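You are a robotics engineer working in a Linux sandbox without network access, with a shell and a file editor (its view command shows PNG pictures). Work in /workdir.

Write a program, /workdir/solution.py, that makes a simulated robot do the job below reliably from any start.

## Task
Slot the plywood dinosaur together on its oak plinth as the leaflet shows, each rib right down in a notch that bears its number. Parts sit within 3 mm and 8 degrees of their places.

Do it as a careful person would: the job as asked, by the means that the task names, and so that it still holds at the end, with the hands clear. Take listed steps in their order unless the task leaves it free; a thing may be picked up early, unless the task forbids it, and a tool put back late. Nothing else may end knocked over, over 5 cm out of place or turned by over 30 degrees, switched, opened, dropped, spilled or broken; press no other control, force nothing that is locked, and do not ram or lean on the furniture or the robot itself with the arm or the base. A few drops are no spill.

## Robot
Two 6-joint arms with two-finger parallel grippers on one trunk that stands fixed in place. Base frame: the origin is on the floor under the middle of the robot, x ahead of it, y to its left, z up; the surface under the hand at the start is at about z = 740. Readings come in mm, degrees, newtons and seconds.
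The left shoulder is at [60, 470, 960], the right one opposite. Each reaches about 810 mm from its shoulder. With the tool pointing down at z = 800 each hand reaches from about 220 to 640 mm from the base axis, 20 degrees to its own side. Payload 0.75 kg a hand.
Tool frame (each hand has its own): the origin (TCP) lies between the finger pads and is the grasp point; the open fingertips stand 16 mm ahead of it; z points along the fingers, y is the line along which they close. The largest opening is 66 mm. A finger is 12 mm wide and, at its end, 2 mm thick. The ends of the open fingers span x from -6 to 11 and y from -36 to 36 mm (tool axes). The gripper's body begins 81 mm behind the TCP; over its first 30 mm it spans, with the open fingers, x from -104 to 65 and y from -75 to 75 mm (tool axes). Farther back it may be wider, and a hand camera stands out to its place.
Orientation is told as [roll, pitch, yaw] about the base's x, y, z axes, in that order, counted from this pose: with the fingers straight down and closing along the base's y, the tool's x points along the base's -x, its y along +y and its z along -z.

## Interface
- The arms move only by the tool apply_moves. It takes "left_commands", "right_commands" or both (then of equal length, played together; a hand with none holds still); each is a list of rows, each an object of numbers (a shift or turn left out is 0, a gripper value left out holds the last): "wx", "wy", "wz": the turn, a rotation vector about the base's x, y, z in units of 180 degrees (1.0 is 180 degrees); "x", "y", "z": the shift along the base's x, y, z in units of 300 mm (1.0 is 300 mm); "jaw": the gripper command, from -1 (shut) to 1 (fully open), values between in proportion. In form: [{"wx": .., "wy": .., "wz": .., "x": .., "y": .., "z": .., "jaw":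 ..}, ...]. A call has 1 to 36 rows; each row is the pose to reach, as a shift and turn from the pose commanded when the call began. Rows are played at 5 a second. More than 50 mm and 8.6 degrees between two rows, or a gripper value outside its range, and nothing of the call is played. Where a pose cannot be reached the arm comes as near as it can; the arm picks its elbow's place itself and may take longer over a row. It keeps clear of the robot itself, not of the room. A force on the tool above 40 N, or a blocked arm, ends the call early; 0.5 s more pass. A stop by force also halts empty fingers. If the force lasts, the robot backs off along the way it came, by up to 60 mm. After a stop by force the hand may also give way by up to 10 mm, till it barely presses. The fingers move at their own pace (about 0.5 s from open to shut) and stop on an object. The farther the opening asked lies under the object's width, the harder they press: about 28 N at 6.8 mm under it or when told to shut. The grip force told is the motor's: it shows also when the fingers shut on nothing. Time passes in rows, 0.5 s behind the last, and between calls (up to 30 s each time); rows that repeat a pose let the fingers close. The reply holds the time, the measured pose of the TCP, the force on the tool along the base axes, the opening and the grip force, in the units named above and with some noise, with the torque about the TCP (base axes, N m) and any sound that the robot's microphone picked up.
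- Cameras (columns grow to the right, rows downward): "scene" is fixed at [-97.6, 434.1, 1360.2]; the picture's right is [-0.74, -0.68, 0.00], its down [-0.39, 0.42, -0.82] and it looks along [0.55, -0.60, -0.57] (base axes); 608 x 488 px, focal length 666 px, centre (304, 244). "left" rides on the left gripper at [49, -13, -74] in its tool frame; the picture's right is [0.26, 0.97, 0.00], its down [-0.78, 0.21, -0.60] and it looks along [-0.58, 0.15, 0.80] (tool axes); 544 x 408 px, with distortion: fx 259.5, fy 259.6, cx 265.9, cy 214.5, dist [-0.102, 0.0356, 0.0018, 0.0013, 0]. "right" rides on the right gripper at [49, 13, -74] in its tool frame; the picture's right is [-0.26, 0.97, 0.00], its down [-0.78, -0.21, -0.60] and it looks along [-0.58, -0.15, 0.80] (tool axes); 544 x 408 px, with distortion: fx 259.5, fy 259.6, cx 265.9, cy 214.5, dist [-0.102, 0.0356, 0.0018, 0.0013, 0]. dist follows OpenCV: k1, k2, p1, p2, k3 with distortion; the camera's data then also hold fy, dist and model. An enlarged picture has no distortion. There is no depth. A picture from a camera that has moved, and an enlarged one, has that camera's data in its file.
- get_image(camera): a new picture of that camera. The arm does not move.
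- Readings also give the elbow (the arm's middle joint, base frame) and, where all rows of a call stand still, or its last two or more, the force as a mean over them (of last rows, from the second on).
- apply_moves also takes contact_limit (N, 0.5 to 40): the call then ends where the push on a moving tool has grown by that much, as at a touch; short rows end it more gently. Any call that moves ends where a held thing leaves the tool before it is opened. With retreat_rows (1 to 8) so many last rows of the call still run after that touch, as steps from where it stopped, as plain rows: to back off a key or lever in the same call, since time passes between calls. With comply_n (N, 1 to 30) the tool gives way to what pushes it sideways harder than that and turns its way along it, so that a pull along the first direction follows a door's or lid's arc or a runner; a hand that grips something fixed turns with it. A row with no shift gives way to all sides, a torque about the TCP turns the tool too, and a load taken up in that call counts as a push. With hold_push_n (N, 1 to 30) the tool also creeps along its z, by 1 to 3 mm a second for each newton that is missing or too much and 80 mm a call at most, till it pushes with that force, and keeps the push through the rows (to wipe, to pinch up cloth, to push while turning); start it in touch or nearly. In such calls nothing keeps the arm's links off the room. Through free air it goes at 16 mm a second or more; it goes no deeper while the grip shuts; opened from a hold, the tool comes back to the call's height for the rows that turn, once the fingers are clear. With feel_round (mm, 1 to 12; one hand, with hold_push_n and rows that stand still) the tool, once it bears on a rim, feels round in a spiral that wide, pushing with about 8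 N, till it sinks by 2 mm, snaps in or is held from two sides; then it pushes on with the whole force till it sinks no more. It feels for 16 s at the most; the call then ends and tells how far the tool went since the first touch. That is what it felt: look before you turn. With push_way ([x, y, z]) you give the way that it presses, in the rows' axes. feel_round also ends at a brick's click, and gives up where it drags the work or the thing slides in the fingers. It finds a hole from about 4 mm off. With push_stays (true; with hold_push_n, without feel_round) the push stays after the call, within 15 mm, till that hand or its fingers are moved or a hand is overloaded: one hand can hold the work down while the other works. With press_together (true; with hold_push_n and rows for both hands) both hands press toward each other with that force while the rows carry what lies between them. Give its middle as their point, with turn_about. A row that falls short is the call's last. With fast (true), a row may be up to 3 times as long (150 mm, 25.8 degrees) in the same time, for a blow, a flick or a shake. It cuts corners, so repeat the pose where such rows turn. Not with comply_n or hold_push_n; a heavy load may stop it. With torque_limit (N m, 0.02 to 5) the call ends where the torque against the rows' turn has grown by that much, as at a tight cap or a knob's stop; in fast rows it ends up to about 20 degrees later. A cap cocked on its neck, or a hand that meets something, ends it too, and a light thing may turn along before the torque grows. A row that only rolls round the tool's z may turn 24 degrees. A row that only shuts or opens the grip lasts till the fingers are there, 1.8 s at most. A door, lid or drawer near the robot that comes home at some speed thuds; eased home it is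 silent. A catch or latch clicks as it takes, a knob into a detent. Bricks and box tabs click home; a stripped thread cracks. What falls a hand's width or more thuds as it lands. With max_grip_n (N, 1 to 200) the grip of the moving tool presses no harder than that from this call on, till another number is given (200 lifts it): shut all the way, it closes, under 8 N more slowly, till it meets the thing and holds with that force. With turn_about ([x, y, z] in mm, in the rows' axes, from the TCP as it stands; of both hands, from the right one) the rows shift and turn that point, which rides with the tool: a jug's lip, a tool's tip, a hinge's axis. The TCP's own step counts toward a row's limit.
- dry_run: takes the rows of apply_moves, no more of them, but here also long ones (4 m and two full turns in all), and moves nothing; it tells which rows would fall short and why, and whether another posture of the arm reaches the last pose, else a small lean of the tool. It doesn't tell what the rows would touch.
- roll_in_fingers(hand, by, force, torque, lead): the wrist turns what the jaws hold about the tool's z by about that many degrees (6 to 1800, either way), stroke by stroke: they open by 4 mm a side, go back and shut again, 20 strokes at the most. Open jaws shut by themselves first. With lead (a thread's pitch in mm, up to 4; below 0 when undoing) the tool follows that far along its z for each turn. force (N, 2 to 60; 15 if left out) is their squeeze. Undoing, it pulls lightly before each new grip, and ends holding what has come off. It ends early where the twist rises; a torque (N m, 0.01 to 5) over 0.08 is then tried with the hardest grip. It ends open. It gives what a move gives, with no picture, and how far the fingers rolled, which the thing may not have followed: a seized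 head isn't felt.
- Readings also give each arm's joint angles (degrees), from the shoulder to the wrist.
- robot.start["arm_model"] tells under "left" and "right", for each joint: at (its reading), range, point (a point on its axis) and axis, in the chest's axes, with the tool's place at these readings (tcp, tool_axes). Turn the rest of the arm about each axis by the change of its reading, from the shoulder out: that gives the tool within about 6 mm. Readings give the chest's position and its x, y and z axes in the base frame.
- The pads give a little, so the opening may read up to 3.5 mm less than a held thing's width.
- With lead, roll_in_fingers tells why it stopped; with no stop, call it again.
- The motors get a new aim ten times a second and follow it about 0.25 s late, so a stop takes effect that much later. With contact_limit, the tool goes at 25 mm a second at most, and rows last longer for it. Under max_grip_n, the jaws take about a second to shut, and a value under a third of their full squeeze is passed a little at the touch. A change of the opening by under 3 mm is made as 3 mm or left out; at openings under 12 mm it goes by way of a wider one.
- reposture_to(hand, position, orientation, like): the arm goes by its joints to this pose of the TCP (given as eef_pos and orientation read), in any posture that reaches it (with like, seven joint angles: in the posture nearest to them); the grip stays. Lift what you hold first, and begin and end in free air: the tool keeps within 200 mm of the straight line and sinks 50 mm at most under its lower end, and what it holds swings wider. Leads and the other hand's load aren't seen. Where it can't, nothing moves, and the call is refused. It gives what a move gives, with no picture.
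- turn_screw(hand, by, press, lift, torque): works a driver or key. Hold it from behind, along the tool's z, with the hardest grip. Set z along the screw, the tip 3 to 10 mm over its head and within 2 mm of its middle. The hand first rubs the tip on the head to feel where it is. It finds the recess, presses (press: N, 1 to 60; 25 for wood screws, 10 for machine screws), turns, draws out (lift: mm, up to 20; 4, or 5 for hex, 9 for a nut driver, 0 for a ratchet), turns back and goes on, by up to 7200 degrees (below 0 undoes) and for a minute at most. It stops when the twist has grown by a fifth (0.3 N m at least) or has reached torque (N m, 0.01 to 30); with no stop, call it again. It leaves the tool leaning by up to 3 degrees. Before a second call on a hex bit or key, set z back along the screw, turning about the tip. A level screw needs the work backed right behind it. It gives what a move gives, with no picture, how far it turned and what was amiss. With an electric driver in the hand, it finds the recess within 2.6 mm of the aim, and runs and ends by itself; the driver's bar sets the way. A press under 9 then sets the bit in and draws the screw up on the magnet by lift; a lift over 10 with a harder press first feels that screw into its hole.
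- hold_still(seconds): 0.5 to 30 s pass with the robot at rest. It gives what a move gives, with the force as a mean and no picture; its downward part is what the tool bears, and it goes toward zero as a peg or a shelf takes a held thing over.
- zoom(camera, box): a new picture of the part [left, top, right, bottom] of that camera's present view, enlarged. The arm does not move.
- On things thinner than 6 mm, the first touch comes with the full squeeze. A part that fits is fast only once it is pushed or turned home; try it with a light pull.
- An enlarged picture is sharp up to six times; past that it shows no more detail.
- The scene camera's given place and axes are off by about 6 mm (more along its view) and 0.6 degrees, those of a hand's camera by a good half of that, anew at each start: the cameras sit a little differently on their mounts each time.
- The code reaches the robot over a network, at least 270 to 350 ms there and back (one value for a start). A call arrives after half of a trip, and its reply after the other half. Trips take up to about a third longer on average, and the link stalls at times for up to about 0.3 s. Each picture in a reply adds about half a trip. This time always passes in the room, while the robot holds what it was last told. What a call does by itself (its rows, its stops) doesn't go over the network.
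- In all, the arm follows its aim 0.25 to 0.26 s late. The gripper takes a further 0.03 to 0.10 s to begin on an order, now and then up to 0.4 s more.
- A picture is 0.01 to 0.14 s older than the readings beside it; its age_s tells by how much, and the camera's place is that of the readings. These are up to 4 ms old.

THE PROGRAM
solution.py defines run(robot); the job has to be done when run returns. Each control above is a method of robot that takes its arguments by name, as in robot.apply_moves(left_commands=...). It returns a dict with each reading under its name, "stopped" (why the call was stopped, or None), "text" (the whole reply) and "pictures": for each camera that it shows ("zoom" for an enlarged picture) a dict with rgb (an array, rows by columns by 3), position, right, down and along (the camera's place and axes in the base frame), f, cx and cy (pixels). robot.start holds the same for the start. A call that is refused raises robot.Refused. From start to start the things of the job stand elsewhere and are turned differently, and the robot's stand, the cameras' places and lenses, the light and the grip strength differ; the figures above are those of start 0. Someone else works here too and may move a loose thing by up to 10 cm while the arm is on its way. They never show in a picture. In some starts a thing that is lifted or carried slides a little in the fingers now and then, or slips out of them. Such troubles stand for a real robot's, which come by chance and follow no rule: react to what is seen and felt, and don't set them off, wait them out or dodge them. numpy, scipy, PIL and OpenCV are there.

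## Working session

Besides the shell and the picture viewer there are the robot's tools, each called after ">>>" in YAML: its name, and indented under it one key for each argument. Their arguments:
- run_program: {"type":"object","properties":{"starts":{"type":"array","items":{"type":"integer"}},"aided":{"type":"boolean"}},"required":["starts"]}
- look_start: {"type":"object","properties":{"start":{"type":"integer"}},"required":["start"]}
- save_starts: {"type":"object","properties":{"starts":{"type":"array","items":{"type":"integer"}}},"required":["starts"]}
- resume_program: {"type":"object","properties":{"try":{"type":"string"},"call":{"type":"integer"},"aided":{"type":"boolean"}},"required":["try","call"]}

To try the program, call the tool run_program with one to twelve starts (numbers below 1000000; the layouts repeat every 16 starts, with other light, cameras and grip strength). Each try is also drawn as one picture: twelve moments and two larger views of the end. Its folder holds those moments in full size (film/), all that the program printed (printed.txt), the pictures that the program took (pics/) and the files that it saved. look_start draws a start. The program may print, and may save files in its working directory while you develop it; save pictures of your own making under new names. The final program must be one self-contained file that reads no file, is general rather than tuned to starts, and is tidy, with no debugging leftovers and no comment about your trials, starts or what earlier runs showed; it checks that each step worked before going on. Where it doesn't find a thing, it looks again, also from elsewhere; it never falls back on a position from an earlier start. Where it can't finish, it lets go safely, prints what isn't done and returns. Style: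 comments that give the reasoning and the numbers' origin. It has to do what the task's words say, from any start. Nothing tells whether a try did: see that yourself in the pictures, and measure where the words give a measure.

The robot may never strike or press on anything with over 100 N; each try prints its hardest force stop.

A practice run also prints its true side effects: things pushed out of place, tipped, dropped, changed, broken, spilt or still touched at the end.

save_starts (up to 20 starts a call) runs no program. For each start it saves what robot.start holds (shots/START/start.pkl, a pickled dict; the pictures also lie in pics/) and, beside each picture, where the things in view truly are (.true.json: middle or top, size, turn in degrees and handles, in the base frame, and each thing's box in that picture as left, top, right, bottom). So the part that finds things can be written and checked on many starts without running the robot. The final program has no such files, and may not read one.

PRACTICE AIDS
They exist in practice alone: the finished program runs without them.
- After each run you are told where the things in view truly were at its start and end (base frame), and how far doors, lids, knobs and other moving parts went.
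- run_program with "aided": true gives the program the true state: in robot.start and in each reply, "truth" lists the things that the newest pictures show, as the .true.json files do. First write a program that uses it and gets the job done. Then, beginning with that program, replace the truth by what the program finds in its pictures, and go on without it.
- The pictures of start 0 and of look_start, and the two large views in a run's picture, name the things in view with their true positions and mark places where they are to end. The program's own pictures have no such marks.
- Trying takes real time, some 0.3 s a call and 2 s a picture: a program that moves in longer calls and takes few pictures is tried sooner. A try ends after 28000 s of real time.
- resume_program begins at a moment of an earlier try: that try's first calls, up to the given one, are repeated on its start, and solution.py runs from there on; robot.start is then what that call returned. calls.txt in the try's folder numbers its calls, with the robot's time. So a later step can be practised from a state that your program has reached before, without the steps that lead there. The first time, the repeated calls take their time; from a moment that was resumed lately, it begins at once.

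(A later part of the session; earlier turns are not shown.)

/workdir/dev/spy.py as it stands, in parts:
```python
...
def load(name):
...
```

```bash
cd /workdir; cat src/60_job.py
```

```text
# ---------------------------------------------------------------- grips and seats

FLIP = turn(z=180)   # all parts but the backbone look the same when turned round
AJAR = 13.0          # the opening round a part: 3.5 mm a side, and slim enough between ribs 22 mm apart
STANDOFF = 45.0      # the fingers come in, and draw back, by this much along their own length
HANDOVER = 5.0       # the cost of a handover; a degree of skew in a grip costs 1


def grips_at(x, z, leans):
    """Poses of the tool in a part's frame, from both sides, with the fingers' ends at x, z."""
    return [side @ shift(x, 0, z) @ pointing(0, lean) @ inverse(PAD) for lean in leans for side in (np.eye(4), FLIP)]


def seating_grips(name):
    """Grips from above that keep the fingers off the joint, best first. More lean gives more reach."""
    if name == "backbone":
        return grips_at(0, 50, (0, 20, 40))
    if name == "leg frame":
        return grips_at(0, 77, (0, 15, 30, 45))
    if name == "spike":
        return grips_at(-15.5, 38, (20, 35, 5, 50))
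    return grips_at(0, SHAPES[name].box[1, 1] - 17, (20, 35, 5, 45))


def passing_grips(name):
    """Grips from the side that leave the top free for the other hand."""
    if name == "backbone":
        return grips_at(-55, 45, (60,))
    if name == "leg frame":
        return grips_at(-23, 77, (60, 70))
    if name == "spike":
        return grips_at(-15, 36, (60, 70))
    size = int(name[-1])
    return grips_at(-5.8 - 2.75 * size, 16 + 5 * size, (50, 60, 70))


def between(holding, coming):
    """How far a gripper that comes in to one grip stays from the gripper that has the other."""
    holder = gripper_at(holding, 20)
    return min(clearance(gripper_at(coming @ shift(z=-back), 20), holder) for back in (0, STANDOFF / 2, STANDOFF))


@functools.cache
def grip_table(name):
    """All grips on a kind of part, and the cost of a handover from each to each."""
    grips = seating_grips(name) + passing_grips(name)
    return grips, np.where([[between(one, other) > 9 for other in grips] for one in grips], HANDOVER, np.inf)


class Seat(Body):
    """Where a part belongs. The mouths are the points of the part that enter first. They can touch
    nothing while the part is higher than clear, and are lined up to within so many mm."""

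    def __init__(self, name, local, parent, mouths, clear, within):
        super().__init__(None, local, parent, name)
        self.mouths, self.clear, self.within = np.array(mouths, float), clear, within
        self.part, self.tries = None, 0


def seats_on(plinth, backbone):
    """The leaflet's steps 2 to 6. The ribs go in from the ends toward the middle, so that
    the fingers never have a taller rib beside them."""
    seats = [Seat("leg frame", shift(x, 0, -SUNK) @ turn(z=90), plinth, [(-29, 0, 0), (29, 0, 0)], SUNK + 3, .5)
             for x in (-LEG_PITCH, LEG_PITCH)]
    # The floors of the legs' notches are 88 mm over their feet, the roofs of the backbone's at 34 mm.
    seats.append(Seat("backbone", shift(z=88 - 34 - SUNK), plinth, [(-LEG_PITCH, 0, 24), (LEG_PITCH, 0, 24)], 26, .8))
    for notch in (*range(7), *range(13, 6, -1), 14, 15):
        size = min(notch + 1, 14 - notch)
        name, roof = (f"rib {size}", 18 + 6 * size) if notch < 14 else ("spike", 22)
        seats.append(Seat(name, shift(NOTCHES[notch], 0, FLOORS[notch] - roof) @ turn(z=90), backbone,
                          [(0, 0, roof - 10)], 26 if notch < 14 else 35, .8))
    return seats


# ---------------------------------------------------------------- the job

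class Moved(Trouble):
    """The plinth is not where it was."""


class Job(Bench):
    """Picks the parts, passes them from hand to hand where needed, and slots them in."""

    def prepare(self):
        self.survey()
        self.plinth = Body(PLINTH, shift(z=self.table + 22), name="plinth")
        self.seats = seats_on(self.plinth, self.backbone)
        self.find_plinth()

    def find_plinth(self):
        """Finds the plinth with all that stands on it. Its x axis runs toward the tail."""
        plinth, arm = self.plinth, self.right
        bodies = [plinth] + [body for body in self.on(plinth) if body is not plinth]
        # The backbone is too long to be swung round in front of the leaflet.
        yaw = heading(arm.pose @ inverse(DOWN)) if arm.held is self.backbone else 0
        looks = [(self.stand.pose[:3, 3] + (x, y, 0), 1060, yaw, 0) for x in (-130, -220) for y in (0, -120, 120)]
        tail = round(heading(self.stand.pose))
        self.find(arm, bodies, (OAK,), range(tail - 90, tail + 90, 5), looks, leeway((12, 12, 1), (.3, .3, 4)))
        plinth.local = shift(*plinth.pose[:2, 3], self.table + 22) @ turn(z=heading(plinth.pose))

    # Choosing arms and grips.

    def room_for(self, arm, poses, part, gap=AJAR, others=None):
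        """How far gripper and forearm would stay from the table and from other things than the part."""
        others = [body for body in (self.things if others is None else others) if body is not part]
        limbs = [arm.limb_at(pose, gap) for pose in poses]
        return min(min(clearance(lumps, others), corners_of(lumps)[:, 2].min() - self.table) for lumps in limbs)

    def way_round(self, arm, part, grip, seat):
        """Which way round the arm can seat a part held in this grip, or None. It has to reach the seat
        with the camera on the robot's side, and the fingers have to fit in beside what is there."""
        for flip in [np.eye(4)] if part is self.backbone else [np.eye(4), FLIP]:
            pose = seat.pose @ flip @ grip
            if ((part is self.backbone or pose[0, 0] < 0) and arm.works_at(pose)
                    and arm.reaches(shift(z=seat.clear + 12) @ pose)
                    and self.room_for(arm, [pose, shift(z=15) @ pose], part) > 0):
                return flip
        return None

    def costs(self, part, seat):
        """For each arm and grip, the cost of getting the part from there into the seat. A grip costs 2
        for each rank; the left arm 1 more, since the plinth lies on the right arm's side."""
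        grips, handovers = grip_table(part.name)
        direct = {arm: np.full(len(grips), np.inf) for arm in self.arms}
        for arm, (rank, grip) in itertools.product(self.arms, enumerate(seating_grips(part.name))):
            if self.way_round(arm, part, grip, seat) is not None:
                direct[arm][rank] = rank // 2 * 2 + (arm is self.left)
        costs = direct
        for _ in range(3):
            costs = {arm: np.minimum(direct[arm], (handovers + costs[arm.partner]).min(1)) for arm in self.arms}
        return costs

    def pick_cost(self, arm, part, grip):
        """The skew that the arm needs to reach a part, and more for a tight or low approach. The fingers
        pinch with their very ends, so they take up to 10 degrees of skew."""
        pose = part.pose @ grip
        poses = [pose @ shift(z=-STANDOFF)] + [shift(z=height) @ pose for height in (0, 12, 25, 40)]
        if not all(arm.works_at(pose, ease=10) for pose in poses[:2]):
            return np.inf
        room = self.room_for(arm, poses, part)
        if room < .5 or self.room_for(arm, poses, part, others=self.on(self.plinth)) < 10:
            return np.inf
        return sum(apart(arm.eased(pose), pose)[1] for pose in poses[:2]) + max(3 - room, 0) + pose[2, 2]

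    def can_seat(self, arm, seat):
        part, grip = arm.held, inverse(arm.held.local)
        return (any(np.all(np.less(apart(grip @ PAD, good @ PAD), (7, 12))) for good in seating_grips(part.name))
                and self.way_round(arm, part, grip, seat) is not None)

    # Taking parts.

    def take(self, arm, part, grip, slack):
        """From the standoff: looks at the part, goes in along the fingers and grips it."""
        view = self.view(arm, corners_of([part]))
        fit([view], self.things, [part], {part: slack}, search=True)
        if support([view], self.things, [part])[0] < SEEN - .1:
            raise Trouble(f"the {part.name} is not where it was")
        goal, way = arm.eased(part.pose @ grip), (part.pose @ grip)[:3, 2]
        arm.settle(shift(*-27 * way) @ goal, 15 * way, (0, 0, TIP), 1.5)
        arm.step(place(goal, (0, 0, TIP)) - place(arm.pose, (0, 0, TIP)))
        miss = untwist(inverse(goal) @ arm.pose)
        print(" take miss", miss[:3].round(1), np.degrees(miss[3:]).round(1))  #DEV
        if np.linalg.norm(miss[:3]) > 6:
            raise Trouble(f"the fingers do not get round the {part.name}")
        arm.grip(0)
        if not PLY - 2 < arm.gap < PLY + 2:
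            raise Trouble(f"the fingers closed to {arm.gap} mm on the {part.name}")

    def hold(self, arm, part):
        """Books the part as held. The pads set it square and in the middle between them."""
        part.hang_on(arm.hand)
        pad = inverse(part.local) @ PAD
        axis = np.cross(pad[:3, 1], (0, np.sign(pad[1, 1]), 0))
        square = shift(pad[0, 3], 0, pad[2, 3]) @ twist([0, 0, 0, *axis]) @ shift(*-pad[:3, 3]) @ pad
        part.local, arm.held = PAD @ inverse(square), part

    def choose(self, part, seat):
        """The arm and grip that start the cheapest way of a part to its seat."""
        costs, grips = self.costs(part, seat), grip_table(part.name)[0]
        options = [(cost + self.pick_cost(arm, part, grip), arm, grip)
                   for arm in self.arms for cost, grip in zip(costs[arm], grips) if cost < np.inf]
        cost, arm, grip = min(options, key=lambda option: option[0], default=(np.inf, None, None))
        if cost == np.inf:
            raise Trouble(f"there is no way to take the {part.name} to its seat")
        return arm, grip

    def pick(self, part, seat):
        arm, grip = self.choose(part, seat)
        print(" pick", arm.side, [g is grip for g in grip_table(part.name)[0]].index(True), part.pose[:3, 3].round())  #DEV
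        self.travel(arm, part.pose @ grip @ shift(z=-STANDOFF), AJAR)
        self.take(arm, part, grip, leeway((2.5, 1.2, .8), (1.5, .5, .5)))
        along = part.pose[:3, 0]
        self.hold(arm, part)
        arm.move(shift(z=17) @ arm.pose, pace=7, touching=True)
        # The model's head or tail may hang over the rack; then the part leaves sideways.
        rises = {aside: [Body(part.solid, shift(*along * aside + (0, 0, z)) @ part.pose) for z in range(0, 100, 10)]
                 for aside in (0, 25, -25)}
        aside = max(rises, key=lambda aside: min(clearance(rises[aside], self.on(self.plinth)), 10))
        if aside:
            arm.move(shift(*along * aside) @ arm.pose, pace=10, touching=True)

    def meeting(self, giver, grips):
        """The giver's pose and the taker's grip for a handover beside the left rack, with 5 mm between
        the grippers. The least turn of the giver's hand comes first."""
        part, taker = giver.held, giver.partner
        middle = shift(*-part.solid.corners.mean(0))
        x, y = self.racks[self.left].pose[:2, 3] + (-70, -120)
        stances = [turn(z=yaw) @ turn(y=pitch) @ middle for yaw in range(0, 360, 30) for pitch in (0, -25, 25)]
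        stances.sort(key=lambda stance: apart(stance @ inverse(part.local), giver.pose)[1])
        for grip in grips:
            if between(inverse(part.local), grip) < 5:
                continue
            for height, stance in itertools.product((950, 1000, 1050), stances):
                mine, other = (shift(x, y, height) @ stance @ hand for hand in (inverse(part.local), grip))
                if (all(arm.reaches(pose @ shift(z=-back)) for arm, pose in ((giver, mine), (taker, other))
                        for back in (0, 100))
                        and min(self.room_for(giver, [mine], part), self.room_for(taker, [other], part)) > 25
                        and self.room_over(Body(part.solid, mine @ part.local), part) > 20):
                    return mine, grip
        raise Trouble(f"there is no way to pass the {part.name} on")

    def room_over(self, body, part):
        return clearance([body], [other for other in self.things if other is not part])

    def next_grips(self, giver, seat):
        """The grips in which the other hand could take the part on, cheapest first."""
        costs, grips = self.costs(giver.held, seat)[giver.partner], grip_table(giver.held.name)[0]
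        return [grips[rank] for rank in np.argsort(costs, kind="stable") if costs[rank] < np.inf]

    def hand_over(self, giver, seat):
        part, taker = giver.held, giver.partner
        pose, grip = self.meeting(giver, self.next_grips(giver, seat))
        print(" hand over", [g is grip for g in grip_table(part.name)[0]].index(True))  #DEV
        self.travel(giver, pose)
        standoff = part.pose @ grip @ shift(z=-STANDOFF)
        self.travel(taker, standoff @ shift(z=-50), 20, room=10)
        taker.move(standoff, pace=25)
        self.take(taker, part, grip, leeway((2, 1.5, 2), (1, 3, 1), inverse(part.local) @ PAD @ part.local))
        giver.held = None
        self.hold(taker, part)
        giver.grip(20)
        giver.move(giver.pose @ shift(z=-30), giver.pose @ shift(z=-100), pace=20, touching=True)

    # Measuring.

    def facing(self, holder, pose):
        """Where the other hand's camera faces the part that the holder would have at a pose,
        as near and as squarely as it can; or None."""
        arm, part = holder.partner, Body(holder.held.solid, pose @ holder.held.local)
        middle = corners_of([part]).mean(0)
        normal = part.pose[:3, 1] * np.sign(part.pose[:3, 1] @ (middle - arm.pivots[0]))
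        yaw = np.degrees(np.arctan2(normal[1], normal[0]))
        stations = itertools.product((60, 75, 90, 110, 130), (0, 20, -20, 40, -40, 60, -60))
        for height, aslant in sorted(stations, key=lambda station: station[0] + abs(station[1])):
            station = arm.looking_at(middle, middle[2] + height, yaw + aslant, 60)
            if (arm.reaches(station) and self.room_for(arm, [station], holder.held, 66) > 30
                    and clearance(gripper_at(station, 66), self.loaded(holder, pose)) > 45):
                return station
        return None

    def showing(self, arm):
        """A pose for the holder, as near to its own as the other hand can face, and that hand's pose."""
        way = np.subtract((400, 0), arm.pose[:2, 3])
        for yaw, share in itertools.product((0, 45, -45, 90, -90), np.linspace(0, 1, 7)):
            shown = stepped(arm.pose, np.r_[way * share, 0, 0, 0, np.radians(yaw)])
            shown, = self.raised(arm, [shown])
            station = self.facing(arm, shown) if arm.reaches(shown, ease=3) else None
            if station is not None:
                return shown, station
        raise Trouble(f"the {arm.partner.side} camera cannot face the {arm.held.name}")

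    def inspect(self, arm):
        """Measures how the part lies in the fingers: edge-on in the hand's own view, face-on in the other's."""
        part, other = arm.held, arm.partner
        shown, station = self.showing(arm)
        if apart(shown, arm.pose)[0] > 1:
            self.travel(arm, shown)
        self.travel(other, station, 66, room=10)
        points = np.vstack([corners_of([part]), place(arm.pose, [(0, 0, -5)])])
        own, view = self.view(arm, points), self.view(other, points)
        pad = inverse(part.local) @ PAD
        fit([view], self.things, [part], {part: leeway((3, .5, 3), (.3, 3, .3), pad)}, search=True)
        fit([view, own], self.things, [part, *arm.bodies[:2]],
            {part: leeway((2, .3, 2), (.7, 2, .7), pad), other.hand: leeway(1, .15)})
        if support([view], self.things, [part])[0] < SEEN:
            raise Trouble(f"the {part.name} does not lie in the fingers as it should")

    def check_model(self, view):
        """Fits the plinth, and the slack of the joints on it, to a view."""
        free = {self.plinth: leeway((2, 2, 1), (.2, .2, .6))}
        for seat in self.seats[:3]:
            if seat.part:
                free[seat.part] = leeway((.6, .3, .2), (.6, .2, .3))
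        bodies = self.on(self.plinth)
        fit([view], self.things, bodies, free)
        if support([view], self.things, bodies)[0] < SEEN - .1:
            raise Moved("the plinth is not where it was")

    # Slotting parts in.

    def lower(self, arm, seat, target):
        """Lines the part up over a target and lowers it in short steps. Returns how high it stuck."""
        part, grip = arm.held, inverse(arm.held.local)

        def height():
            return (place(part.pose, seat.mouths) - place(target, seat.mouths))[:, 2].mean()

        arm.move(shift(z=seat.clear + 14) @ target @ grip, pace=10)
        mouth = place(part.local, seat.mouths.mean(0))
        arm.settle(shift(z=seat.clear) @ target @ grip, (0, 0, -12), mouth, seat.within)
        # The arm is soft, about 1.5 N a mm: it falls behind where the part meets something.
        # The last 2.5 mm get less of a push, since the backbone's ends would tip under it.
        aimed = height()
        while .7 < height() < aimed + (5 if height() > 2.5 else 2):
            down = np.clip(height(), 1.5, 4)
            aimed -= down
            arm.step((0, 0, -down))
            print(" ", (place(inverse(target) @ part.pose, seat.mouths) - seat.mouths).mean(0).round(1), end="")  #DEV
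        print(" debt %.1f" % (height() - aimed), np.degrees(untwist(inverse(target) @ part.pose)[3:]).round(1))  #DEV
        return height()

    def overview(self, arm, seat, flip):
        """The pose from which the hand's camera looks down on a seat, with its load clear of the model."""
        part, spot = arm.held, place(seat.pose, seat.mouths.mean(0))
        yaw = heading(seat.pose @ flip @ inverse(part.local) @ inverse(DOWN))
        height = corners_of(self.on(self.plinth))[:, 2].max() + part.solid.box[1, 1] + 25
        return arm.looking_at(spot, max(height, 930), yaw, 0)

    def insert(self, arm, seat):
        part = arm.held
        flip = self.way_round(arm, part, inverse(part.local), seat)
        self.travel(arm, self.overview(arm, seat, flip))
        self.check_model(self.view(arm))
        self.inspect(arm)
        if not self.can_seat(arm, seat):
            raise Trouble(f"the {part.name} has slid too far in the fingers")
        self.travel(arm, shift(z=seat.clear + 25) @ seat.pose @ flip @ inverse(part.local))
        around = place(seat.pose, [(x, y, seat.mouths[0, 2]) for x, y in oblong(50, 50)])
        own = self.view(arm, np.vstack([corners_of([part]), around]))
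        fit([own], self.things, [part], {part: leeway((.5, .3, .5), .4, inverse(part.local) @ PAD)})
        self.check_model(own)
        # A joint takes a part that is up to 0.9 mm off; the search beside it widens from try to try.
        seat.tries += 1
        for aside in np.multiply((0, 1, -1), min(.35 + .35 * seat.tries, 1.4)):
            stuck = self.lower(arm, seat, seat.pose @ flip @ shift(y=aside))
            if stuck < 3:
                break
            arm.move(shift(z=seat.clear + 8 - stuck) @ arm.pose, pace=6, touching=True)
        else:
            raise Trouble(f"the {part.name} sticks {stuck:.0f} mm over its seat")
        arm.held, seat.part = None, part
        part.parent, part.local = seat.parent, seat.local @ flip
        arm.grip(AJAR)
        arm.move(arm.pose @ shift(z=-STANDOFF), pace=12, touching=True)
        view = self.view(arm, np.vstack([corners_of([part]), around]))
        self.check_model(view)
        fit([view], self.things, [part], {part: leeway(1, 1.5, shift(*seat.mouths.mean(0)))})

    def holder(self):
        return next((arm for arm in self.arms if arm.held), None)

    def part_for(self, seat):
        """The nearest part of the seat's kind that has no seat yet."""
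        seated = [other.part for other in self.seats]
        parts = [part for part in [*self.parts, self.backbone] if part.name == seat.name and part not in seated]
        return min(parts, key=lambda part: apart(part.pose, seat.pose)[0])

    def fill(self, seat):
        """Gets a part into the seat, going on from wherever the last attempt ended."""
        if not self.holder():
            self.pick(self.part_for(seat), seat)
        for _ in range(4):
            if self.can_seat(self.holder(), seat):
                return self.insert(self.holder(), seat)
            self.hand_over(self.holder(), seat)
        raise Trouble(f"no grip on the {seat.name} suits its seat")

    def recover(self, trouble):
        """Gets the hands into free air after a step has failed, and looks for what is amiss."""
        for arm in self.arms:
            if not arm.held and self.room_for(arm, [arm.pose], None, arm.gap) < 20:
                arm.grip(max(arm.gap, AJAR))
                arm.move(arm.pose @ shift(z=-STANDOFF), pace=12, touching=True)
        if isinstance(trouble, Moved):
            self.find_plinth()
        elif self.holder():
            self.inspect(self.holder())

    def complete(self, seat):
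        trouble = None
        for _ in range(8):
            try:
                if trouble:
                    self.recover(trouble)
                return seat.part or self.fill(seat)
            except Dropped:  #DEV
                raise  #DEV
            except Trouble as new:
                trouble = new
                print(f"{seat.name}: {trouble}")
                print("   !! trouble at", SPY.n)  #DEV
        raise trouble
```

```bash
cd /workdir; cat dev/spy.py dev/full.py dev/off.py dev/plan0.py dev/plan5.py; grep '!!' runs/033_*/log.txt | cut -c1-220
```

```text
# ================= DEV ONLY =================
import pickle as _pk, time as _tm, os as _os, sys as _sys, traceback as _tb
np.set_printoptions(precision=2,suppress=True,linewidth=200)
class Spy:
    def __init__(s,robot,n=0):
        s.r=robot; s.start=robot.start; s.Refused=robot.Refused; s.n=n; s.t=robot.start.get('t',0); s.last=robot.start; s.z=0; s.log=[]
    def __getattr__(s,k):
        if k.startswith('__'): raise AttributeError(k)
        f=getattr(s.r,k)
        def g(**kw):
            r=f(**kw); s.n+=1; s.t=r.get('t',s.t)
            if 't' in r and 'left_force' in r: s.last=r
            if k=='zoom': s.z+=1
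            s.log.append((s.n,k,{a:b for a,b in r.items() if a not in ('pictures','text') and (a!='truth' or k=='zoom')}))
            if r.get('stopped'): print('   !! stopped:',r['stopped'])
            if 'sound' in r['text'] or 'heard' in r['text']: print('   !! ',[l for l in r['text'].split('\n') if 'sound' in l or 'heard' in l])
            return r
        return g
    def __getstate__(s): return dict(n=s.n)
    def __setstate__(s,d): s.__dict__.update(d)
SPY=None; DRAW=False; REC=False; _k=[0]
_vi=View.__init__
def _init(s,*a): _vi(s,*a); s.index=SPY.z-1 if SPY else None; s.tag=TAG
View.__init__=_init; TAG=_os.urandom(4).hex()
def overlay(view,scene,bodies,k=2):
    im=cv2.resize(np.uint8(view.rgb),None,fx=k,fy=k,interpolation=cv2.INTER_CUBIC)
    for e in visible_edges([view],scene,bodies,.06):
        ok=e.matches(1)[1][:,0]>.15
        for u,c,o in zip((e.pixels+.5)*k-.5,e.clear,ok):
            cv2.circle(im,(int(u[0]*16),int(u[1]*16)),9*k,((0,255,0) if o else (255,0,0)) if c else (0,160,255),-1,cv2.LINE_AA,4)
    return im
def snap(name,view,scene,bodies,k=1):
    cv2.imwrite('o%03d_%s.jpg'%(SPY.n if SPY else 0,name.replace(' ','')),overlay(view,scene,bodies,k)[...,::-1],[cv2.IMWRITE_JPEG_QUALITY,92])
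_fit=fit
def fit(views,scene,bodies,free,search=False):
    who=_sys._getframe(1).f_code.co_name
    if REC and who!='sight': save((views,scene,bodies,free,search),'fits/%03d_%s.pkl'%(_k[0]+1,who),False)
    t=_tm.time(); b0={b:b.local for b in free}; g=_fit(views,scene,bodies,free,search); _k[0]+=1
    s='  fit%d@%d %s%s'%(_k[0],SPY.n if SPY else 0,who,' S' if search else '')
    for b in list(free)[:1 if who=='check_model' else 2]:
        d=untwist(inverse(b0[b])@b.local); s+=' | %s d=%s %s'%(b.name,d[:3].round(1),np.degrees(d[3:]).round(1))
    s+=' sup '+' '.join('%.2f/%d'%support([v],scene,bodies) for v in views)
    if who!='sight': print(s)
    if DRAW:
        for i,v in enumerate(views): snap('f%d_%d_%s'%(_k[0],i,list(free)[0].name),v,scene,bodies)
    return g
def _named():
    d={k:v for k,v in globals().items() if isinstance(v,(Board,Lump)) or (isinstance(v,type) and v.__module__==Board.__module__)}
    d.update({'S'+k:v for k,v in SHAPES.items()}); d.update({'F%d'%i:v for i,v in enumerate(FINGER)}); d.update({'G%d'%i:v for i,v in enumerate(GRIPPER)}); d['SPY']=SPY
    return d
def save(obj,name,rgb=True):
    _os.makedirs(_os.path.dirname(name) or '.',exist_ok=True)
    ids={id(v):k for k,v in _named().items() if v is not None}
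    class P(_pk.Pickler):
        def persistent_id(s,o): return ids.get(id(o))
        def reducer_override(s,o):
            if isinstance(o,View):
                st=dict(vars(o)); st['rgb']=np.uint8(st['rgb']) if rgb else None; return (object.__new__,(View,),st)
            if type(o).__module__==Board.__module__ and not isinstance(o,(type,BaseException)): return (object.__new__,(type(o),),vars(o))
            return NotImplemented
    with open(name,'wb') as f: P(f).dump((SPY.n if SPY else 0,obj))
def load(name):
    d=_named()
    class U(_pk.Unpickler):
        def persistent_load(s,k): return d.get(k)
    n,obj=U(open(name,'rb')).load()
    if SPY: SPY.n=n
    import gc
    for o in (obj[0] if '/fits/' in name else gc.get_objects()):
        if isinstance(o,View):
            if o.rgb is None:
                import glob
                o.rgb=cv2.imread(sorted(glob.glob(_os.path.dirname(_os.path.dirname(name))+'/pics/*zoom.png'),key=lambda f:int(f.split('/')[-1].split('_')[0]))[o.index])[...,::-1]
            o.rgb=np.float32(o.rgb)
    return obj
def show_pose(M): return '%s %s'%(M[:3,3].round(1),np.degrees(untwist(M)[3:]).round(1))
def run(robot):
    global SPY,REC
    SPY=robot=Spy(robot); t=_tm.time(); REC=True
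    out=_sys.stdout; _sys.stdout=open('log.txt','w',buffering=1); k=-1
    b=Job(robot)
    try:
        b.prepare()
        print('survey',robot.n,'calls',robot.t,'s; real',_tm.time()-t,''.join(p.name[-1] for p in b.parts),show_pose(b.plinth.pose))
        b.shots=[]; b.sightings=[]; save(b,'s0.pkl'); print('saved 0 at',robot.n)
        for k,seat in enumerate(b.seats):
            print('=== seat',k,seat.name); b.complete(seat); save(b,'s%d.pkl'%(k+1)); print('saved',k+1,'at',robot.n,'t',robot.t)
        msg='done'
    except Exception as e:
        _tb.print_exc(file=_sys.stdout); msg='TROUBLE seat %d: %r'%(k,e); save(b,'fail.pkl')
        robot.hold_still(seconds=2)
        for c,box in (('left',[0,0,544,408]),('right',[0,0,544,408]),('scene',[0,0,608,488])): robot.zoom(camera=c,box=box)
    _pk.dump(robot.log,open('replies.pkl','wb'))
    print(msg,'at',robot.n); _sys.stdout=out; print(msg[:150],'at',robot.n,'real %.0f'%(_tm.time()-t))
# offline loader
import glob
exec(''.join(open(f).read() for f in sorted(glob.glob('/workdir/src/*.py'))))
exec(open('/workdir/dev/spy.py').read())
def rect(view,pose,x0,x1,z0,z1,k=8,y=0):
    X,Z=np.meshgrid(np.arange(x0,x1,1/k)+.5/k,np.arange(z1,z0,-1/k)-.5/k)
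    P=place(inverse(view.camera.pose)@pose,np.dstack([X,np.full_like(X,y),Z]))
    return np.uint8(np.clip(cv2.remap(view.rgb,np.float32(view.pixels(P)),None,cv2.INTER_CUBIC),0,255))
def grid(im,x0,x1,z0,z1,k,step=10):
    im=im.copy(); o=im.copy()
    for x in range(int(np.ceil(x0/step))*step,int(x1),step):
        cv2.line(o,(int((x-x0)*k),0),(int((x-x0)*k),im.shape[0]),(0,255,255),1); cv2.putText(im,str(x),(int((x-x0)*k)+1,12),0,.4,(255,255,0),1)
    for z in range(int(np.ceil(z0/step))*step,int(z1),step):
        cv2.line(o,(0,int((z1-z)*k)),(im.shape[1],int((z1-z)*k)),(0,255,255),1); cv2.putText(im,str(z),(1,int((z1-z)*k)-2),0,.4,(255,255,0),1)
    return cv2.addWeighted(im,.75,o,.25,0)
def poly(im,pts,x0,z1,k,c=(255,0,0)):
    p=np.int32(np.c_[(np.array(pts)[:,0]-x0)*k-.5,(z1-np.array(pts)[:,1])*k-.5]*16); cv2.polylines(im,[p],True,c,1,cv2.LINE_AA,4); return im
def plot(x,y,w=270,h=260,lines=True,title=''):
    x=np.array(x,float);y=np.array(y,float); im=np.full((h,w,3),255,np.uint8)
    P=np.int32(np.c_[(x-x.min())/(np.ptp(x)+1e-9)*(w-20)+10,h-20-(y-y.min())/(np.ptp(y)+1e-9)*(h-45)])
    if lines: cv2.polylines(im,[P],False,(200,120,0),1,cv2.LINE_AA)
    for p in P: cv2.circle(im,tuple(map(int,p)),2,(0,0,200),-1)
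    cv2.putText(im,'%s y %.2f..%.2f'%(title,y.min(),y.max()),(2,12),0,.42,(0,0,0)); cv2.putText(im,'x %.2f..%.2f'%(x.min(),x.max()),(2,h-4),0,.42,(0,0,0)); cv2.rectangle(im,(0,0),(w-1,h-1),(0,0,0))
    return im
exec(open('/workdir/dev/off.py').read())
import pickle, sys, time
LAY=pickle.load(open('/workdir/dev/layouts.pkl','rb'))
class R: pass
def world(s,dp=(0,0,0)):
    r=R(); r.start=pickle.load(open(f'/workdir/shots/{s}/start.pkl','rb'))
    b=Job(r); l=LAY[s]; x,y,_=l['leg']
    b.racks={b.left:Body(RACK,shift(x-120,y,758),name='left rack'),b.right:Body(RACK,shift(x-120,y-650,758),name='right rack')}
    b.stand=Body(STAND,shift(x-20,y-325,746)@turn(z=-90),name='stand')
    b.backbone=Body(BACKBONE,np.eye(4),b.stand,'backbone')
    ups=[Body(UPRIGHT,shift(x)@turn(z=90),b.stand,'up') for x in (-66,66)]
    nm=lambda c:{'s':'spike','l':'leg frame'}.get(c,'rib '+c)
    b.parts=[Body(SHAPES[nm(c)],shift(x,0,-SUNK)@turn(z=90),rack,nm(c)) for rack,o in zip(b.racks.values(),('s1253476l','2s143756l')) for c,x in zip(o,RACK_SLOTS)]
    (px,py,_),yaw=l['plinth']; yaw=yaw-180 if yaw>0 else yaw
    b.plinth=Body(PLINTH,shift(px+dp[0],py+dp[1],762)@turn(z=yaw+dp[2]),name='plinth')
    b.things=[*b.racks.values(),b.stand,b.backbone,*ups,*b.parts,b.plinth]
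    b.seats=seats_on(b.plinth,b.backbone)
    return b
__name__='x'
exec(open('/workdir/dev/plan4.py').read())
_plan=Arm.plan
def plan(self,goals,pace):
    try: return _plan(self,goals,pace)
    except Trouble:
        print('start',np.degrees(self.angles).round(),self.pose[:3,3].round())
        for g in goals:
            a=self.angles_for(g); print('  goal',g[:3,3].round(),None if a is None else np.degrees(a).round())
        angles,at=self.angles,self.pose
        for goal in goals:
            for pose in line(at,goal,pace,7):
                last=angles; angles=self.angles_for(pose)
                if angles is None: print('  last',np.degrees(last).round()); raise
            at=goal
Arm.plan=plan
for s in map(int,sys.argv[1:]): print(s,sim(world(s)))
runs/033_start13/log.txt:   !! stopped: stopped in row 5 (left hand): the force on the tool passed its limit at 40 N (the readings are from after the stop); the commanded pose is now the measured one
runs/033_start13/log.txt:   !! trouble at 57
runs/033_start13/log.txt:   !! stopped: stopped in row 6 (left hand): the arm was blocked; the commanded pose is now the measured one
runs/033_start13/log.txt:   !! trouble at 58
runs/033_start13/log.txt:   !! trouble at 367
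runs/033_start2/log.txt:   !! stopped: stopped in row 1 (right hand): the force on the tool passed its limit at 40 N (the readings are from after the stop); the commanded pose is now the measured one
runs/033_start4/log.txt:   !! stopped: stopped in row 1 (left hand): the force on the tool passed its limit at 40 N (the readings are from after the stop); the commanded pose is now the measured one
runs/033_start8/log.txt:   !! stopped: stopped in row 5 (left hand): the arm was blocked; the commanded pose is now the measured one
runs/033_start8/log.txt:   !! trouble at 56
runs/033_start8/log.txt:   !! trouble at 186
runs/033_start8/log.txt:   !! trouble at 199
runs/033_start8/log.txt:   !! trouble at 212
runs/033_start8/log.txt:   !! trouble at 225
runs/033_start8/log.txt:   !! trouble at 238
runs/033_start8/log.txt:   !! trouble at 251
runs/033_start8/log.txt:   !! trouble at 264
runs/033_start8/log.txt:   !! trouble at 277
runs/033_start9/log.txt:   !! stopped: stopped in row 5 (left hand): the force on the tool passed its limit at 40 N (the readings are from after the stop); the commanded pose is now the measured one
runs/033_start9/log.txt:   !! trouble at 58
runs/033_start9/log.txt:   !! stopped: stopped in row 4 (left hand): the force on the tool passed its limit at 40 N (the readings are from after the stop); the commanded pose is now the measured one
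runs/033_start9/log.txt:   !! trouble at 59
runs/033_start9/log.txt:   !! stopped: stopped in row 4 (left hand): the force on the tool passed its limit at 40 N (the readings are from after the stop); the commanded pose is now the measured one
runs/033_start9/log.txt:   !! trouble at 60
runs/033_start9/log.txt:   !! stopped: stopped in row 5 (left hand): the force on the tool passed its limit at 40 N (the readings are from after the stop); the commanded pose is now the measured one
runs/033_start9/log.txt:   !! trouble at 61
runs/033_start9/log.txt:   !! stopped: stopped in row 6 (left hand): the arm was blocked; the commanded pose is now the measured one
runs/033_start9/log.txt:   !! trouble at 62
runs/033_start9/log.txt:   !! trouble at 66
runs/033_start9/log.txt:   !! trouble at 70
runs/033_start9/log.txt:   !! trouble at 505
```

```bash
cd /workdir; head -40 runs/033_start9/log.txt | cut -c1-250; echo; head -24 runs/033_start13/log.txt | cut -c1-250; echo; grep -n -B12 -A12 'trouble at 186' runs/033_start8/log.txt | cut -c1-250
```

```text
  fit1@6 find_mount S |  d=[ 0.6 -1.5 -4.2] [ 0.1  0.  -0.1] sup 1.00/154
  fit2@8 find S | left rack d=[ 6.3 -0.3  0.6] [-2.4  4.1  0.1] sup 0.51/923
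  fit3@8 find S | left rack d=[-23.5   1.3   3.6] [-2.3  0.8  1. ] sup 0.43/890
  fit4@8 find S | left rack d=[ 6.5 -0.2  5.1] [-2.4  3.3  0.4] sup 0.42/883
  fit6@14 find_mount S |  d=[ 1.6  2.5 -1.4] [-0.   0.  -0.1] sup 0.81/154
  fit7@16 find S | right rack d=[0.9 1.9 9.3] [-4.7  2.  -2.8] sup 0.57/785
  fit8@16 find S | right rack d=[ 1.   2.7 11.2] [-4.7  1.7 -2.8] sup 0.40/869
  fit9@16 find S | right rack d=[ 4.1 35.5  9.3] [-5.   1.5 21.9] sup 0.58/785
  fit19@35 find S | backbone's stand d=[ 1.8  8.9 -2.7] [-0.1  0.2  1.6] sup 0.85/675
  fit20@35 find S | backbone's stand d=[-1.8 -8.8 -2.7] [ 0.1 -0.2  1.6] sup 0.98/671
  fit21@35 find S | backbone's stand d=[-8.6 -0.2  2.2] [-1.5 -1.4  2.8] sup 0.22/208
  fit61@48 find S | plinth d=[3.5 0.1 0.1] [-0.  -0.   0.5] sup 0.78/445
  fit62@48 find S | plinth d=[-14.3   0.6  -0.1] [-0.   0.   0.5] sup 0.42/426
  fit63@48 find S | plinth d=[5.8 2.5 0. ] [-0.   0.   0.5] sup 0.38/427
survey 48 calls 135.8 s; real 280.27644634246826 e1253476e2e143756e [ 468.3 -328.4  761.2] [  -0.    -0.  -103.5]
saved 0 at 48
=== seat 0 leg frame
 pick left 11 [636.  59. 745.]
  fit64@50 take S | leg frame d=[-0.3 -0.5 -0.2] [0.  0.  0.2] sup 0.92/91
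 14.6 2.6 1.8 1.5 take miss [ 0.1 -0.8  0.7] [-0.1 -0.2  0. ]
 hand over 1
   !! stopped: stopped in row 5 (left hand): the force on the tool passed its limit at 40 N (the readings are from after the stop); the commanded pose is now the measured one
leg frame: the left arm was stopped: stopped in row 5 (left hand): the force on the tool passed its limit at 40 N (the readings are from after the stop); the commanded pose is now the measured one
   !! trouble at 58
   !! stopped: stopped in row 4 (left hand): the force on the tool passed its limit at 40 N (the readings are from after the stop); the commanded pose is now the measured one
leg frame: the left arm was stopped: stopped in row 4 (left hand): the force on the tool passed its limit at 40 N (the readings are from after the stop); the commanded pose is now the measured one
   !! trouble at 59
   !! stopped: stopped in row 4 (left hand): the force on the tool passed its limit at 40 N (the readings are from after the stop); the commanded pose is now the measured one
leg frame: the left arm was stopped: stopped in row 4 (left hand): the force on the tool passed its limit at 40 N (the readings are from after the stop); the commanded pose is now the measured one
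   !! trouble at 60
   !! stopped: stopped in row 5 (left hand): the force on the tool passed its limit at 40 N (the readings are from after the stop); the commanded pose is now the measured one
leg frame: the left arm was stopped: stopped in row 5 (left hand): the force on the tool passed its limit at 40 N (the readings are from after the stop); the commanded pose is now the measured one
   !! trouble at 61
   !! stopped: stopped in row 6 (left hand): the arm was blocked; the commanded pose is now the measured one
leg frame: the left arm was stopped: stopped in row 6 (left hand): the arm was blocked; the commanded pose is now the measured one
   !! trouble at 62
  fit65@66 inspect S | leg frame d=[-2.1  0.   2. ] [-0.   0.2  0. ] sup 0.02/222
  fit66@66 inspect | leg frame d=[-1.2 -0.1 -0.6] [ 0.  -0.2  0.2] |  d=[ 0.7 -0.2  0.4] [ 0.  0. -0.] sup 0.27/302 0.61/191
leg frame: the leg frame does not lie in the fingers as it should
   !! trouble at 66

  fit1@6 find_mount S |  d=[3.  1.4 2.6] [-0.   0.2 -0.3] sup 0.94/154
  fit2@8 find S | left rack d=[-1.6  0.6  5.5] [-2.3  0.2  0.7] sup 0.50/879
  fit3@8 find S | left rack d=[-1.6  0.1  6.5] [-1.8 -1.   1.1] sup 0.40/910
  fit4@8 find S | left rack d=[-2.5  3.  11.2] [-0.3 -0.9  1. ] sup 0.38/810
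  fit6@14 find_mount S |  d=[3.8 0.1 2.6] [0.  0.1 0.1] sup 0.92/154
  fit7@16 find S | right rack d=[ -7.   -5.2 -10.2] [ 4.4  1.4 -1.8] sup 0.58/910
  fit8@16 find S | right rack d=[22.9 -7.2 -9.1] [ 4.2  0.4 -1.5] sup 0.46/915
  fit9@16 find S | right rack d=[-7.4  3.9 -3.8] [-6.3 -1.5  4.3] sup 0.30/723
  fit19@35 find S | backbone's stand d=[ 0.9 11.4 -0.7] [ 0.   0.  -1.5] sup 0.81/667
  fit20@35 find S | backbone's stand d=[ -1.  -11.2  -0.7] [ 0.1  0.1 -1.5] sup 0.95/659
  fit21@35 find S | backbone's stand d=[-21.   -3.1  -9. ] [-0.4 -4.9  0.6] sup 0.08/239
  fit61@48 find S | plinth d=[ 2.1 -1.2  0.1] [0.  0.  1.4] sup 0.94/350
  fit62@48 find S | plinth d=[-10.8  -1.6   0.4] [0.  0.  1.4] sup 0.49/344
  fit63@48 find S | plinth d=[16.3 -0.7  0.4] [ 0.  -0.   1.4] sup 0.48/350
survey 48 calls 135.5 s; real 274.98089361190796 e1253476e2e143756e [ 428.5 -308.9  762.3] [ -0.   -0.  -98.6]
saved 0 at 48
=== seat 0 leg frame
 pick left 11 [635.  57. 746.]
  fit64@50 take S | leg frame d=[-0.  -0.5 -0.2] [0.1 0.  0. ] sup 0.94/100
 1.8 2.0 0.9 take miss [ 0.7  0.8 -0.3] [-0.2 -0.3 -0.3]
 hand over 1
   !! stopped: stopped in row 5 (left hand): the force on the tool passed its limit at 40 N (the readings are from after the stop); the commanded pose is now the measured one
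leg frame: the left arm was stopped: stopped in row 5 (left hand): the force on the tool passed its limit at 40 N (the readings are from after the stop); the commanded pose is now the measured one
   !! trouble at 57

60-  fit86@158 inspect | backbone d=[ 0.3 -0.1 -0.5] [ 0.1 -0.1 -0.1] |  d=[ 0.1 -0.6 -0.3] [0. 0. 0.] sup 0.87/491 0.84/185
61-  fit87@160 insert | backbone d=[-0.2  0.   0.1] [0. 0. 0.] sup 0.81/80
62-  fit88@160 check_model | plinth d=[-0.3 -0.2  0. ] [ 0.  -0.  -0.1] sup 0.64/203
63- 1.3 0.7  [-0.1  0.5 21.7]  [-0.2  0.3 17.6]  [-0.2 -0.1 13.3]  [-0.2 -0.7 10.2]  [-0.3  0.   5.8]  [-0.4 -0.6  1.5]  [-0.4 -0.6  0.3] debt -0.1 [-0.2 -0.2  0.2]
64-  fit89@173 check_model | plinth d=[-0.1  0.2 -0.3] [0. 0. 0.] sup 0.69/359
65-  fit90@173 insert | backbone d=[-0.3  0.7  0.2] [ 0.6 -0.1  0.2] sup 0.91/141
66-saved 3 at 173 t 387.3
67-=== seat 3 rib 1
68- pick right 0 [430.  55. 745.]
69-  fit91@175 take S | rib 1 d=[-0.3  0.2 -0. ] [-0.2 -0.  -0. ] sup 0.81/26
70- 46.0 43.0 30.4 28.0 22.8 23.5 24.0 23.3 20.0 21.9 take miss [ -0.4   3.4 -48.6] [-1.1 -0.1 -0.2]
71-rib 1: the fingers do not get round the rib 1
72:   !! trouble at 186
73- pick right 0 [430.  54. 745.]
74-  fit92@188 take S | rib 1 d=[-0.2  0.2 -0. ] [ 0.1 -0.  -0. ] sup 0.80/40
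75- 22.2 22.4 23.0 22.9 23.2 23.7 23.3 24.8 22.6 22.7 take miss [ -1.3   1.  -49.7] [-0.4 -0.1 -0.1]
76-rib 1: the fingers do not get round the rib 1
77-   !! trouble at 199
78- pick right 0 [429.  54. 745.]
79-  fit93@201 take S | rib 1 d=[ 0.3 -0.1  0. ] [ 0.   0.  -0.1] sup 0.76/37
80- 24.9 24.1 23.6 23.4 23.5 24.2 20.5 23.5 22.5 20.0 take miss [  0.2   0.2 -46.8] [-0.2 -0.3  0. ]
81-rib 1: the fingers do not get round the rib 1
82-   !! trouble at 212
83- pick right 0 [430.  54. 745.]
84-  fit94@214 take S | rib 1 d=[-0.2 -0.1 -0. ] [-0.1 -0.   0. ] sup 0.70/37
```

```bash
cd /workdir; cat > dev/rl.py <<'E'
import pickle,sys,numpy as np
L=pickle.load(open(sys.argv[1]+'/replies.pkl','rb')); a,b=int(sys.argv[2]),int(sys.argv[3])
for n,k,r in L:
    if a<=n<=b and k!='zoom':
        print(n,k,'t',r.get('t'),*[ '%s %s %s F%s gap %s el%s'%(s[0].upper(),r[s+'_eef_pos'],r[s+'_orientation'],r[s+'_force'],r[s+'_finger_gap'],np.round(r[s+'_elbow'])) for s in ('left','right')],(r.get('stopped') or '')[:60],sep='  ')
    elif a<=n<=b: print(n,k)
E
python3 dev/rl.py runs/033_start9 54 66; python3 dev/rl.py runs/033_start8 172 186; sed -n '174,178p' runs/033_start8/calls.txt | cut -c1-600; ls runs/033_start8 runs/033_start8/film
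```

```text
54  apply_moves  t  152.3  L [646.5, 129.6, 854.2] [4.7, -73.6, -83.8] F[-6.1, 1.7, 2.1] gap 12.9 el[ 346.  391. 1033.]  R [430.9, -257.4, 1054.4] [-5.5, -1.3, 1.2] F[-2.0, -1.2, 0.1] gap 66.0 el[ 173. -399. 1235.]  
55  apply_moves  t  154.3  L [645.8, 102.6, 845.7] [4.5, -73.7, -83.7] F[-9.5, 4.4, 2.4] gap 12.9 el[ 346.  377. 1017.]  R [431.0, -257.3, 1054.4] [-5.5, -1.3, 1.2] F[-1.4, -1.5, -0.7] gap 66.0 el[ 173. -398. 1235.]  
56  apply_moves  t  155.9  L [646.2, 102.1, 845.9] [4.4, -73.5, -83.7] F[-12.4, 5.1, 2.9] gap 6.1 el[ 346.  377. 1016.]  R [431.0, -257.3, 1054.3] [-5.5, -1.3, 1.2] F[-0.9, -2.1, 0.0] gap 66.0 el[ 173. -398. 1235.]  
57  apply_moves  t  158.0  L [643.6, 101.3, 846.6] [5.0, -72.4, -84.8] F[15.3, -6.6, -9.3] gap 6.1 el[ 345.  376. 1019.]  R [431.0, -257.2, 1054.2] [-5.5, -1.3, 1.2] F[-1.3, -1.2, -0.5] gap 66.0 el[ 173. -398. 1235.]  
58  apply_moves  t  159.9  L [640.8, 101.1, 846.8] [4.7, -70.4, -85.1] F[10.9, -3.9, -2.3] gap 6.1 el[ 344.  375. 1024.]  R [430.8, -257.2, 1054.2] [-5.6, -1.2, 1.2] F[-2.5, -1.3, -1.7] gap 66.0 el[ 173. -398. 1235.]  stopped in row 5 (left hand): the force on the tool passed i
59  apply_moves  t  161.5  L [640.3, 102.0, 847.7] [1.1, -68.8, -81.7] F[5.2, -1.1, -3.3] gap 6.5 el[ 343.  375. 1025.]  R [430.9, -257.2, 1054.4] [-5.5, -1.2, 1.2] F[-2.1, -1.9, -1.9] gap 66.0 el[ 173. -398. 1235.]  stopped in row 4 (left hand): the force on the tool passed i
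60  apply_moves  t  163.1  L [640.0, 104.7, 849.7] [-0.3, -67.7, -80.1] F[5.5, -1.2, -4.7] gap 6.5 el[ 342.  376. 1030.]  R [430.9, -257.1, 1054.5] [-5.5, -1.2, 1.2] F[-2.0, -1.3, -1.2] gap 66.0 el[ 173. -398. 1235.]  stopped in row 4 (left hand): the force on the tool passed i
61  apply_moves  t  164.9  L [642.0, 114.8, 858.5] [-9.6, -64.7, -71.1] F[10.4, -1.4, 0.1] gap 6.1 el[ 343.  380. 1033.]  R [430.9, -257.2, 1054.6] [-5.5, -1.2, 1.2] F[-2.5, -1.1, -2.6] gap 66.0 el[ 173. -398. 1235.]  stopped in row 5 (left hand): the force on the tool passed i
62  apply_moves  t  166.9  L [637.0, 113.8, 883.9] [-20.8, -60.3, -61.6] F[3.1, -0.9, 1.4] gap 5.1 el[ 342.  380. 1036.]  R [431.0, -257.1, 1054.8] [-5.5, -1.2, 1.2] F[-1.3, -1.7, -1.1] gap 66.0 el[ 173. -398. 1235.]  stopped in row 6 (left hand): the arm was blocked; the comma
63  apply_moves  t  169.6  L [637.3, 115.9, 983.4] [-20.5, -60.6, -59.9] F[11.8, -3.5, -0.9] gap 5.1 el[ 331.  383. 1073.]  R [431.2, -257.2, 1054.7] [-5.5, -1.2, 1.2] F[-1.4, -1.2, -0.8] gap 66.0 el[ 173. -398. 1235.]  
64  apply_moves  t  173.5  L [637.0, 115.6, 984.2] [-20.4, -60.6, -60.0] F[9.6, -3.4, -1.4] gap 5.1 el[ 330.  383. 1074.]  R [504.6, 58.1, 1003.9] [-13.0, -61.8, 22.4] F[-5.3, -10.9, -1.3] gap 66.0 el[ 188. -230. 1101.]  
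65 zoom
66 zoom
172  apply_moves  t  387.3  L [255.3, -165.7, 1050.9] [9.8, -58.9, -49.4] F[-0.1, 3.0, 0.0] gap 66.0 el[  86.  238. 1158.]  R [433.1, -299.3, 909.8] [2.8, -21.0, 109.2] F[-1.0, 1.0, -3.7] gap 13.4 el[ 205. -432. 1227.]  
173 zoom
174  apply_moves  t  393.2  L [255.2, -165.9, 1050.7] [9.8, -58.9, -49.5] F[-0.1, 1.6, 0.9] gap 66.0 el[  86.  238. 1157.]  R [429.3, 29.0, 880.2] [2.0, -18.1, 89.8] F[-2.6, -3.3, 1.7] gap 13.4 el[ 241. -260. 1089.]  
175 zoom
176  apply_moves  t  394.9  L [255.2, -166.0, 1050.6] [9.8, -58.9, -49.5] F[-0.5, 1.0, 0.0] gap 66.0 el[  86.  238. 1157.]  R [429.4, 29.2, 879.9] [2.0, -18.1, 89.8] F[-2.8, -3.5, 0.6] gap 13.4 el[ 241. -260. 1089.]  
177  apply_moves  t  396.1  L [255.1, -166.0, 1050.5] [9.8, -58.9, -49.5] F[1.2, 1.6, 0.4] gap 66.0 el[  86.  238. 1157.]  R [429.3, 28.9, 876.8] [2.0, -18.1, 89.8] F[2.1, 2.9, 1.9] gap 13.4 el[ 241. -260. 1089.]  
178  apply_moves  t  397.9  L [255.1, -166.1, 1050.4] [9.8, -58.8, -49.5] F[0.5, 1.2, 0.3] gap 66.0 el[  86.  238. 1157.]  R [425.2, 29.6, 863.8] [2.9, -18.4, 90.0] F[-5.6, -6.8, 0.6] gap 13.4 el[ 241. -259. 1088.]  
179  apply_moves  t  399.8  L [254.9, -166.1, 1050.2] [9.9, -58.8, -49.5] F[-0.5, 2.0, -0.3] gap 66.0 el[  86.  238. 1157.]  R [427.0, 31.5, 861.9] [2.3, -19.1, 90.1] F[0.4, 1.5, 2.6] gap 13.4 el[ 241. -259. 1088.]  
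180  apply_moves  t  401.6  L [254.9, -166.1, 1050.1] [9.9, -58.8, -49.5] F[0.3, 2.0, 0.2] gap 66.0 el[  86.  238. 1157.]  R [425.1, 30.8, 856.0] [2.7, -19.0, 90.0] F[-3.7, -6.0, 0.8] gap 13.4 el[ 241. -259. 1088.]  
181  apply_moves  t  403.4  L [254.8, -166.2, 1050.0] [9.9, -58.8, -49.5] F[-0.3, 1.4, 0.1] gap 66.0 el[  86.  238. 1157.]  R [425.9, 31.6, 857.1] [2.5, -19.2, 90.1] F[-5.1, -6.3, 0.0] gap 13.4 el[ 241. -259. 1087.]  
182  apply_moves  t  405.2  L [254.8, -166.2, 1049.8] [9.9, -58.8, -49.5] F[0.2, 0.9, -0.2] gap 66.0 el[  86.  238. 1157.]  R [427.6, 32.7, 858.0] [2.1, -19.4, 89.9] F[-1.3, -1.8, 0.3] gap 13.4 el[ 241. -259. 1087.]  
183  apply_moves  t  407.1  L [254.8, -166.2, 1049.7] [9.9, -58.8, -49.6] F[-0.4, 1.2, 0.1] gap 66.0 el[  86.  238. 1157.]  R [427.9, 33.4, 857.4] [2.0, -19.6, 89.9] F[0.8, 1.1, 1.7] gap 13.4 el[ 241. -259. 1087.]  
184  apply_moves  t  409.1  L [255.0, -166.3, 1049.8] [9.9, -58.8, -49.6] F[0.3, 0.9, 0.2] gap 66.0 el[  86.  237. 1157.]  R [426.9, 32.3, 853.7] [2.2, -19.4, 89.8] F[3.6, 2.7, 2.3] gap 13.4 el[ 241. -259. 1087.]  
185  apply_moves  t  410.9  L [255.0, -166.3, 1049.7] [9.9, -58.8, -49.6] F[-0.5, 1.5, 0.6] gap 66.0 el[  86.  237. 1157.]  R [424.5, 31.3, 855.2] [3.0, -19.1, 90.1] F[-6.4, -7.8, 0.5] gap 13.4 el[ 241. -259. 1087.]  
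186  apply_moves  t  411.9  L [255.0, -166.3, 1049.6] [9.9, -58.8, -49.6] F[0.1, 0.9, 0.4] gap 66.0 el[  86.  237. 1157.]  R [424.8, 31.4, 855.3] [3.0, -19.2, 90.1] F[-8.3, -9.2, 0.1] gap 13.4 el[ 242. -259. 1087.]  
174 393.2 s apply_moves
175 393.5 s zoom
176 394.9 s apply_moves
177 396.1 s apply_moves
178 397.9 s apply_moves
runs/033_start8:
calls.txt
fail.pkl
film
film.png
fits
log.txt
pics
printed.txt
replies.pkl
s0.pkl
s1.pkl
s2.pkl
s3.pkl
solution.py

runs/033_start8/film:
00_0s.png
01_24s.png
02_49s.png
03_77s.png
04_135s.png
05_170s.png
06_200s.png
07_249s.png
08_313s.png
09_393s.png
10_489s.png
11_583s.png
```

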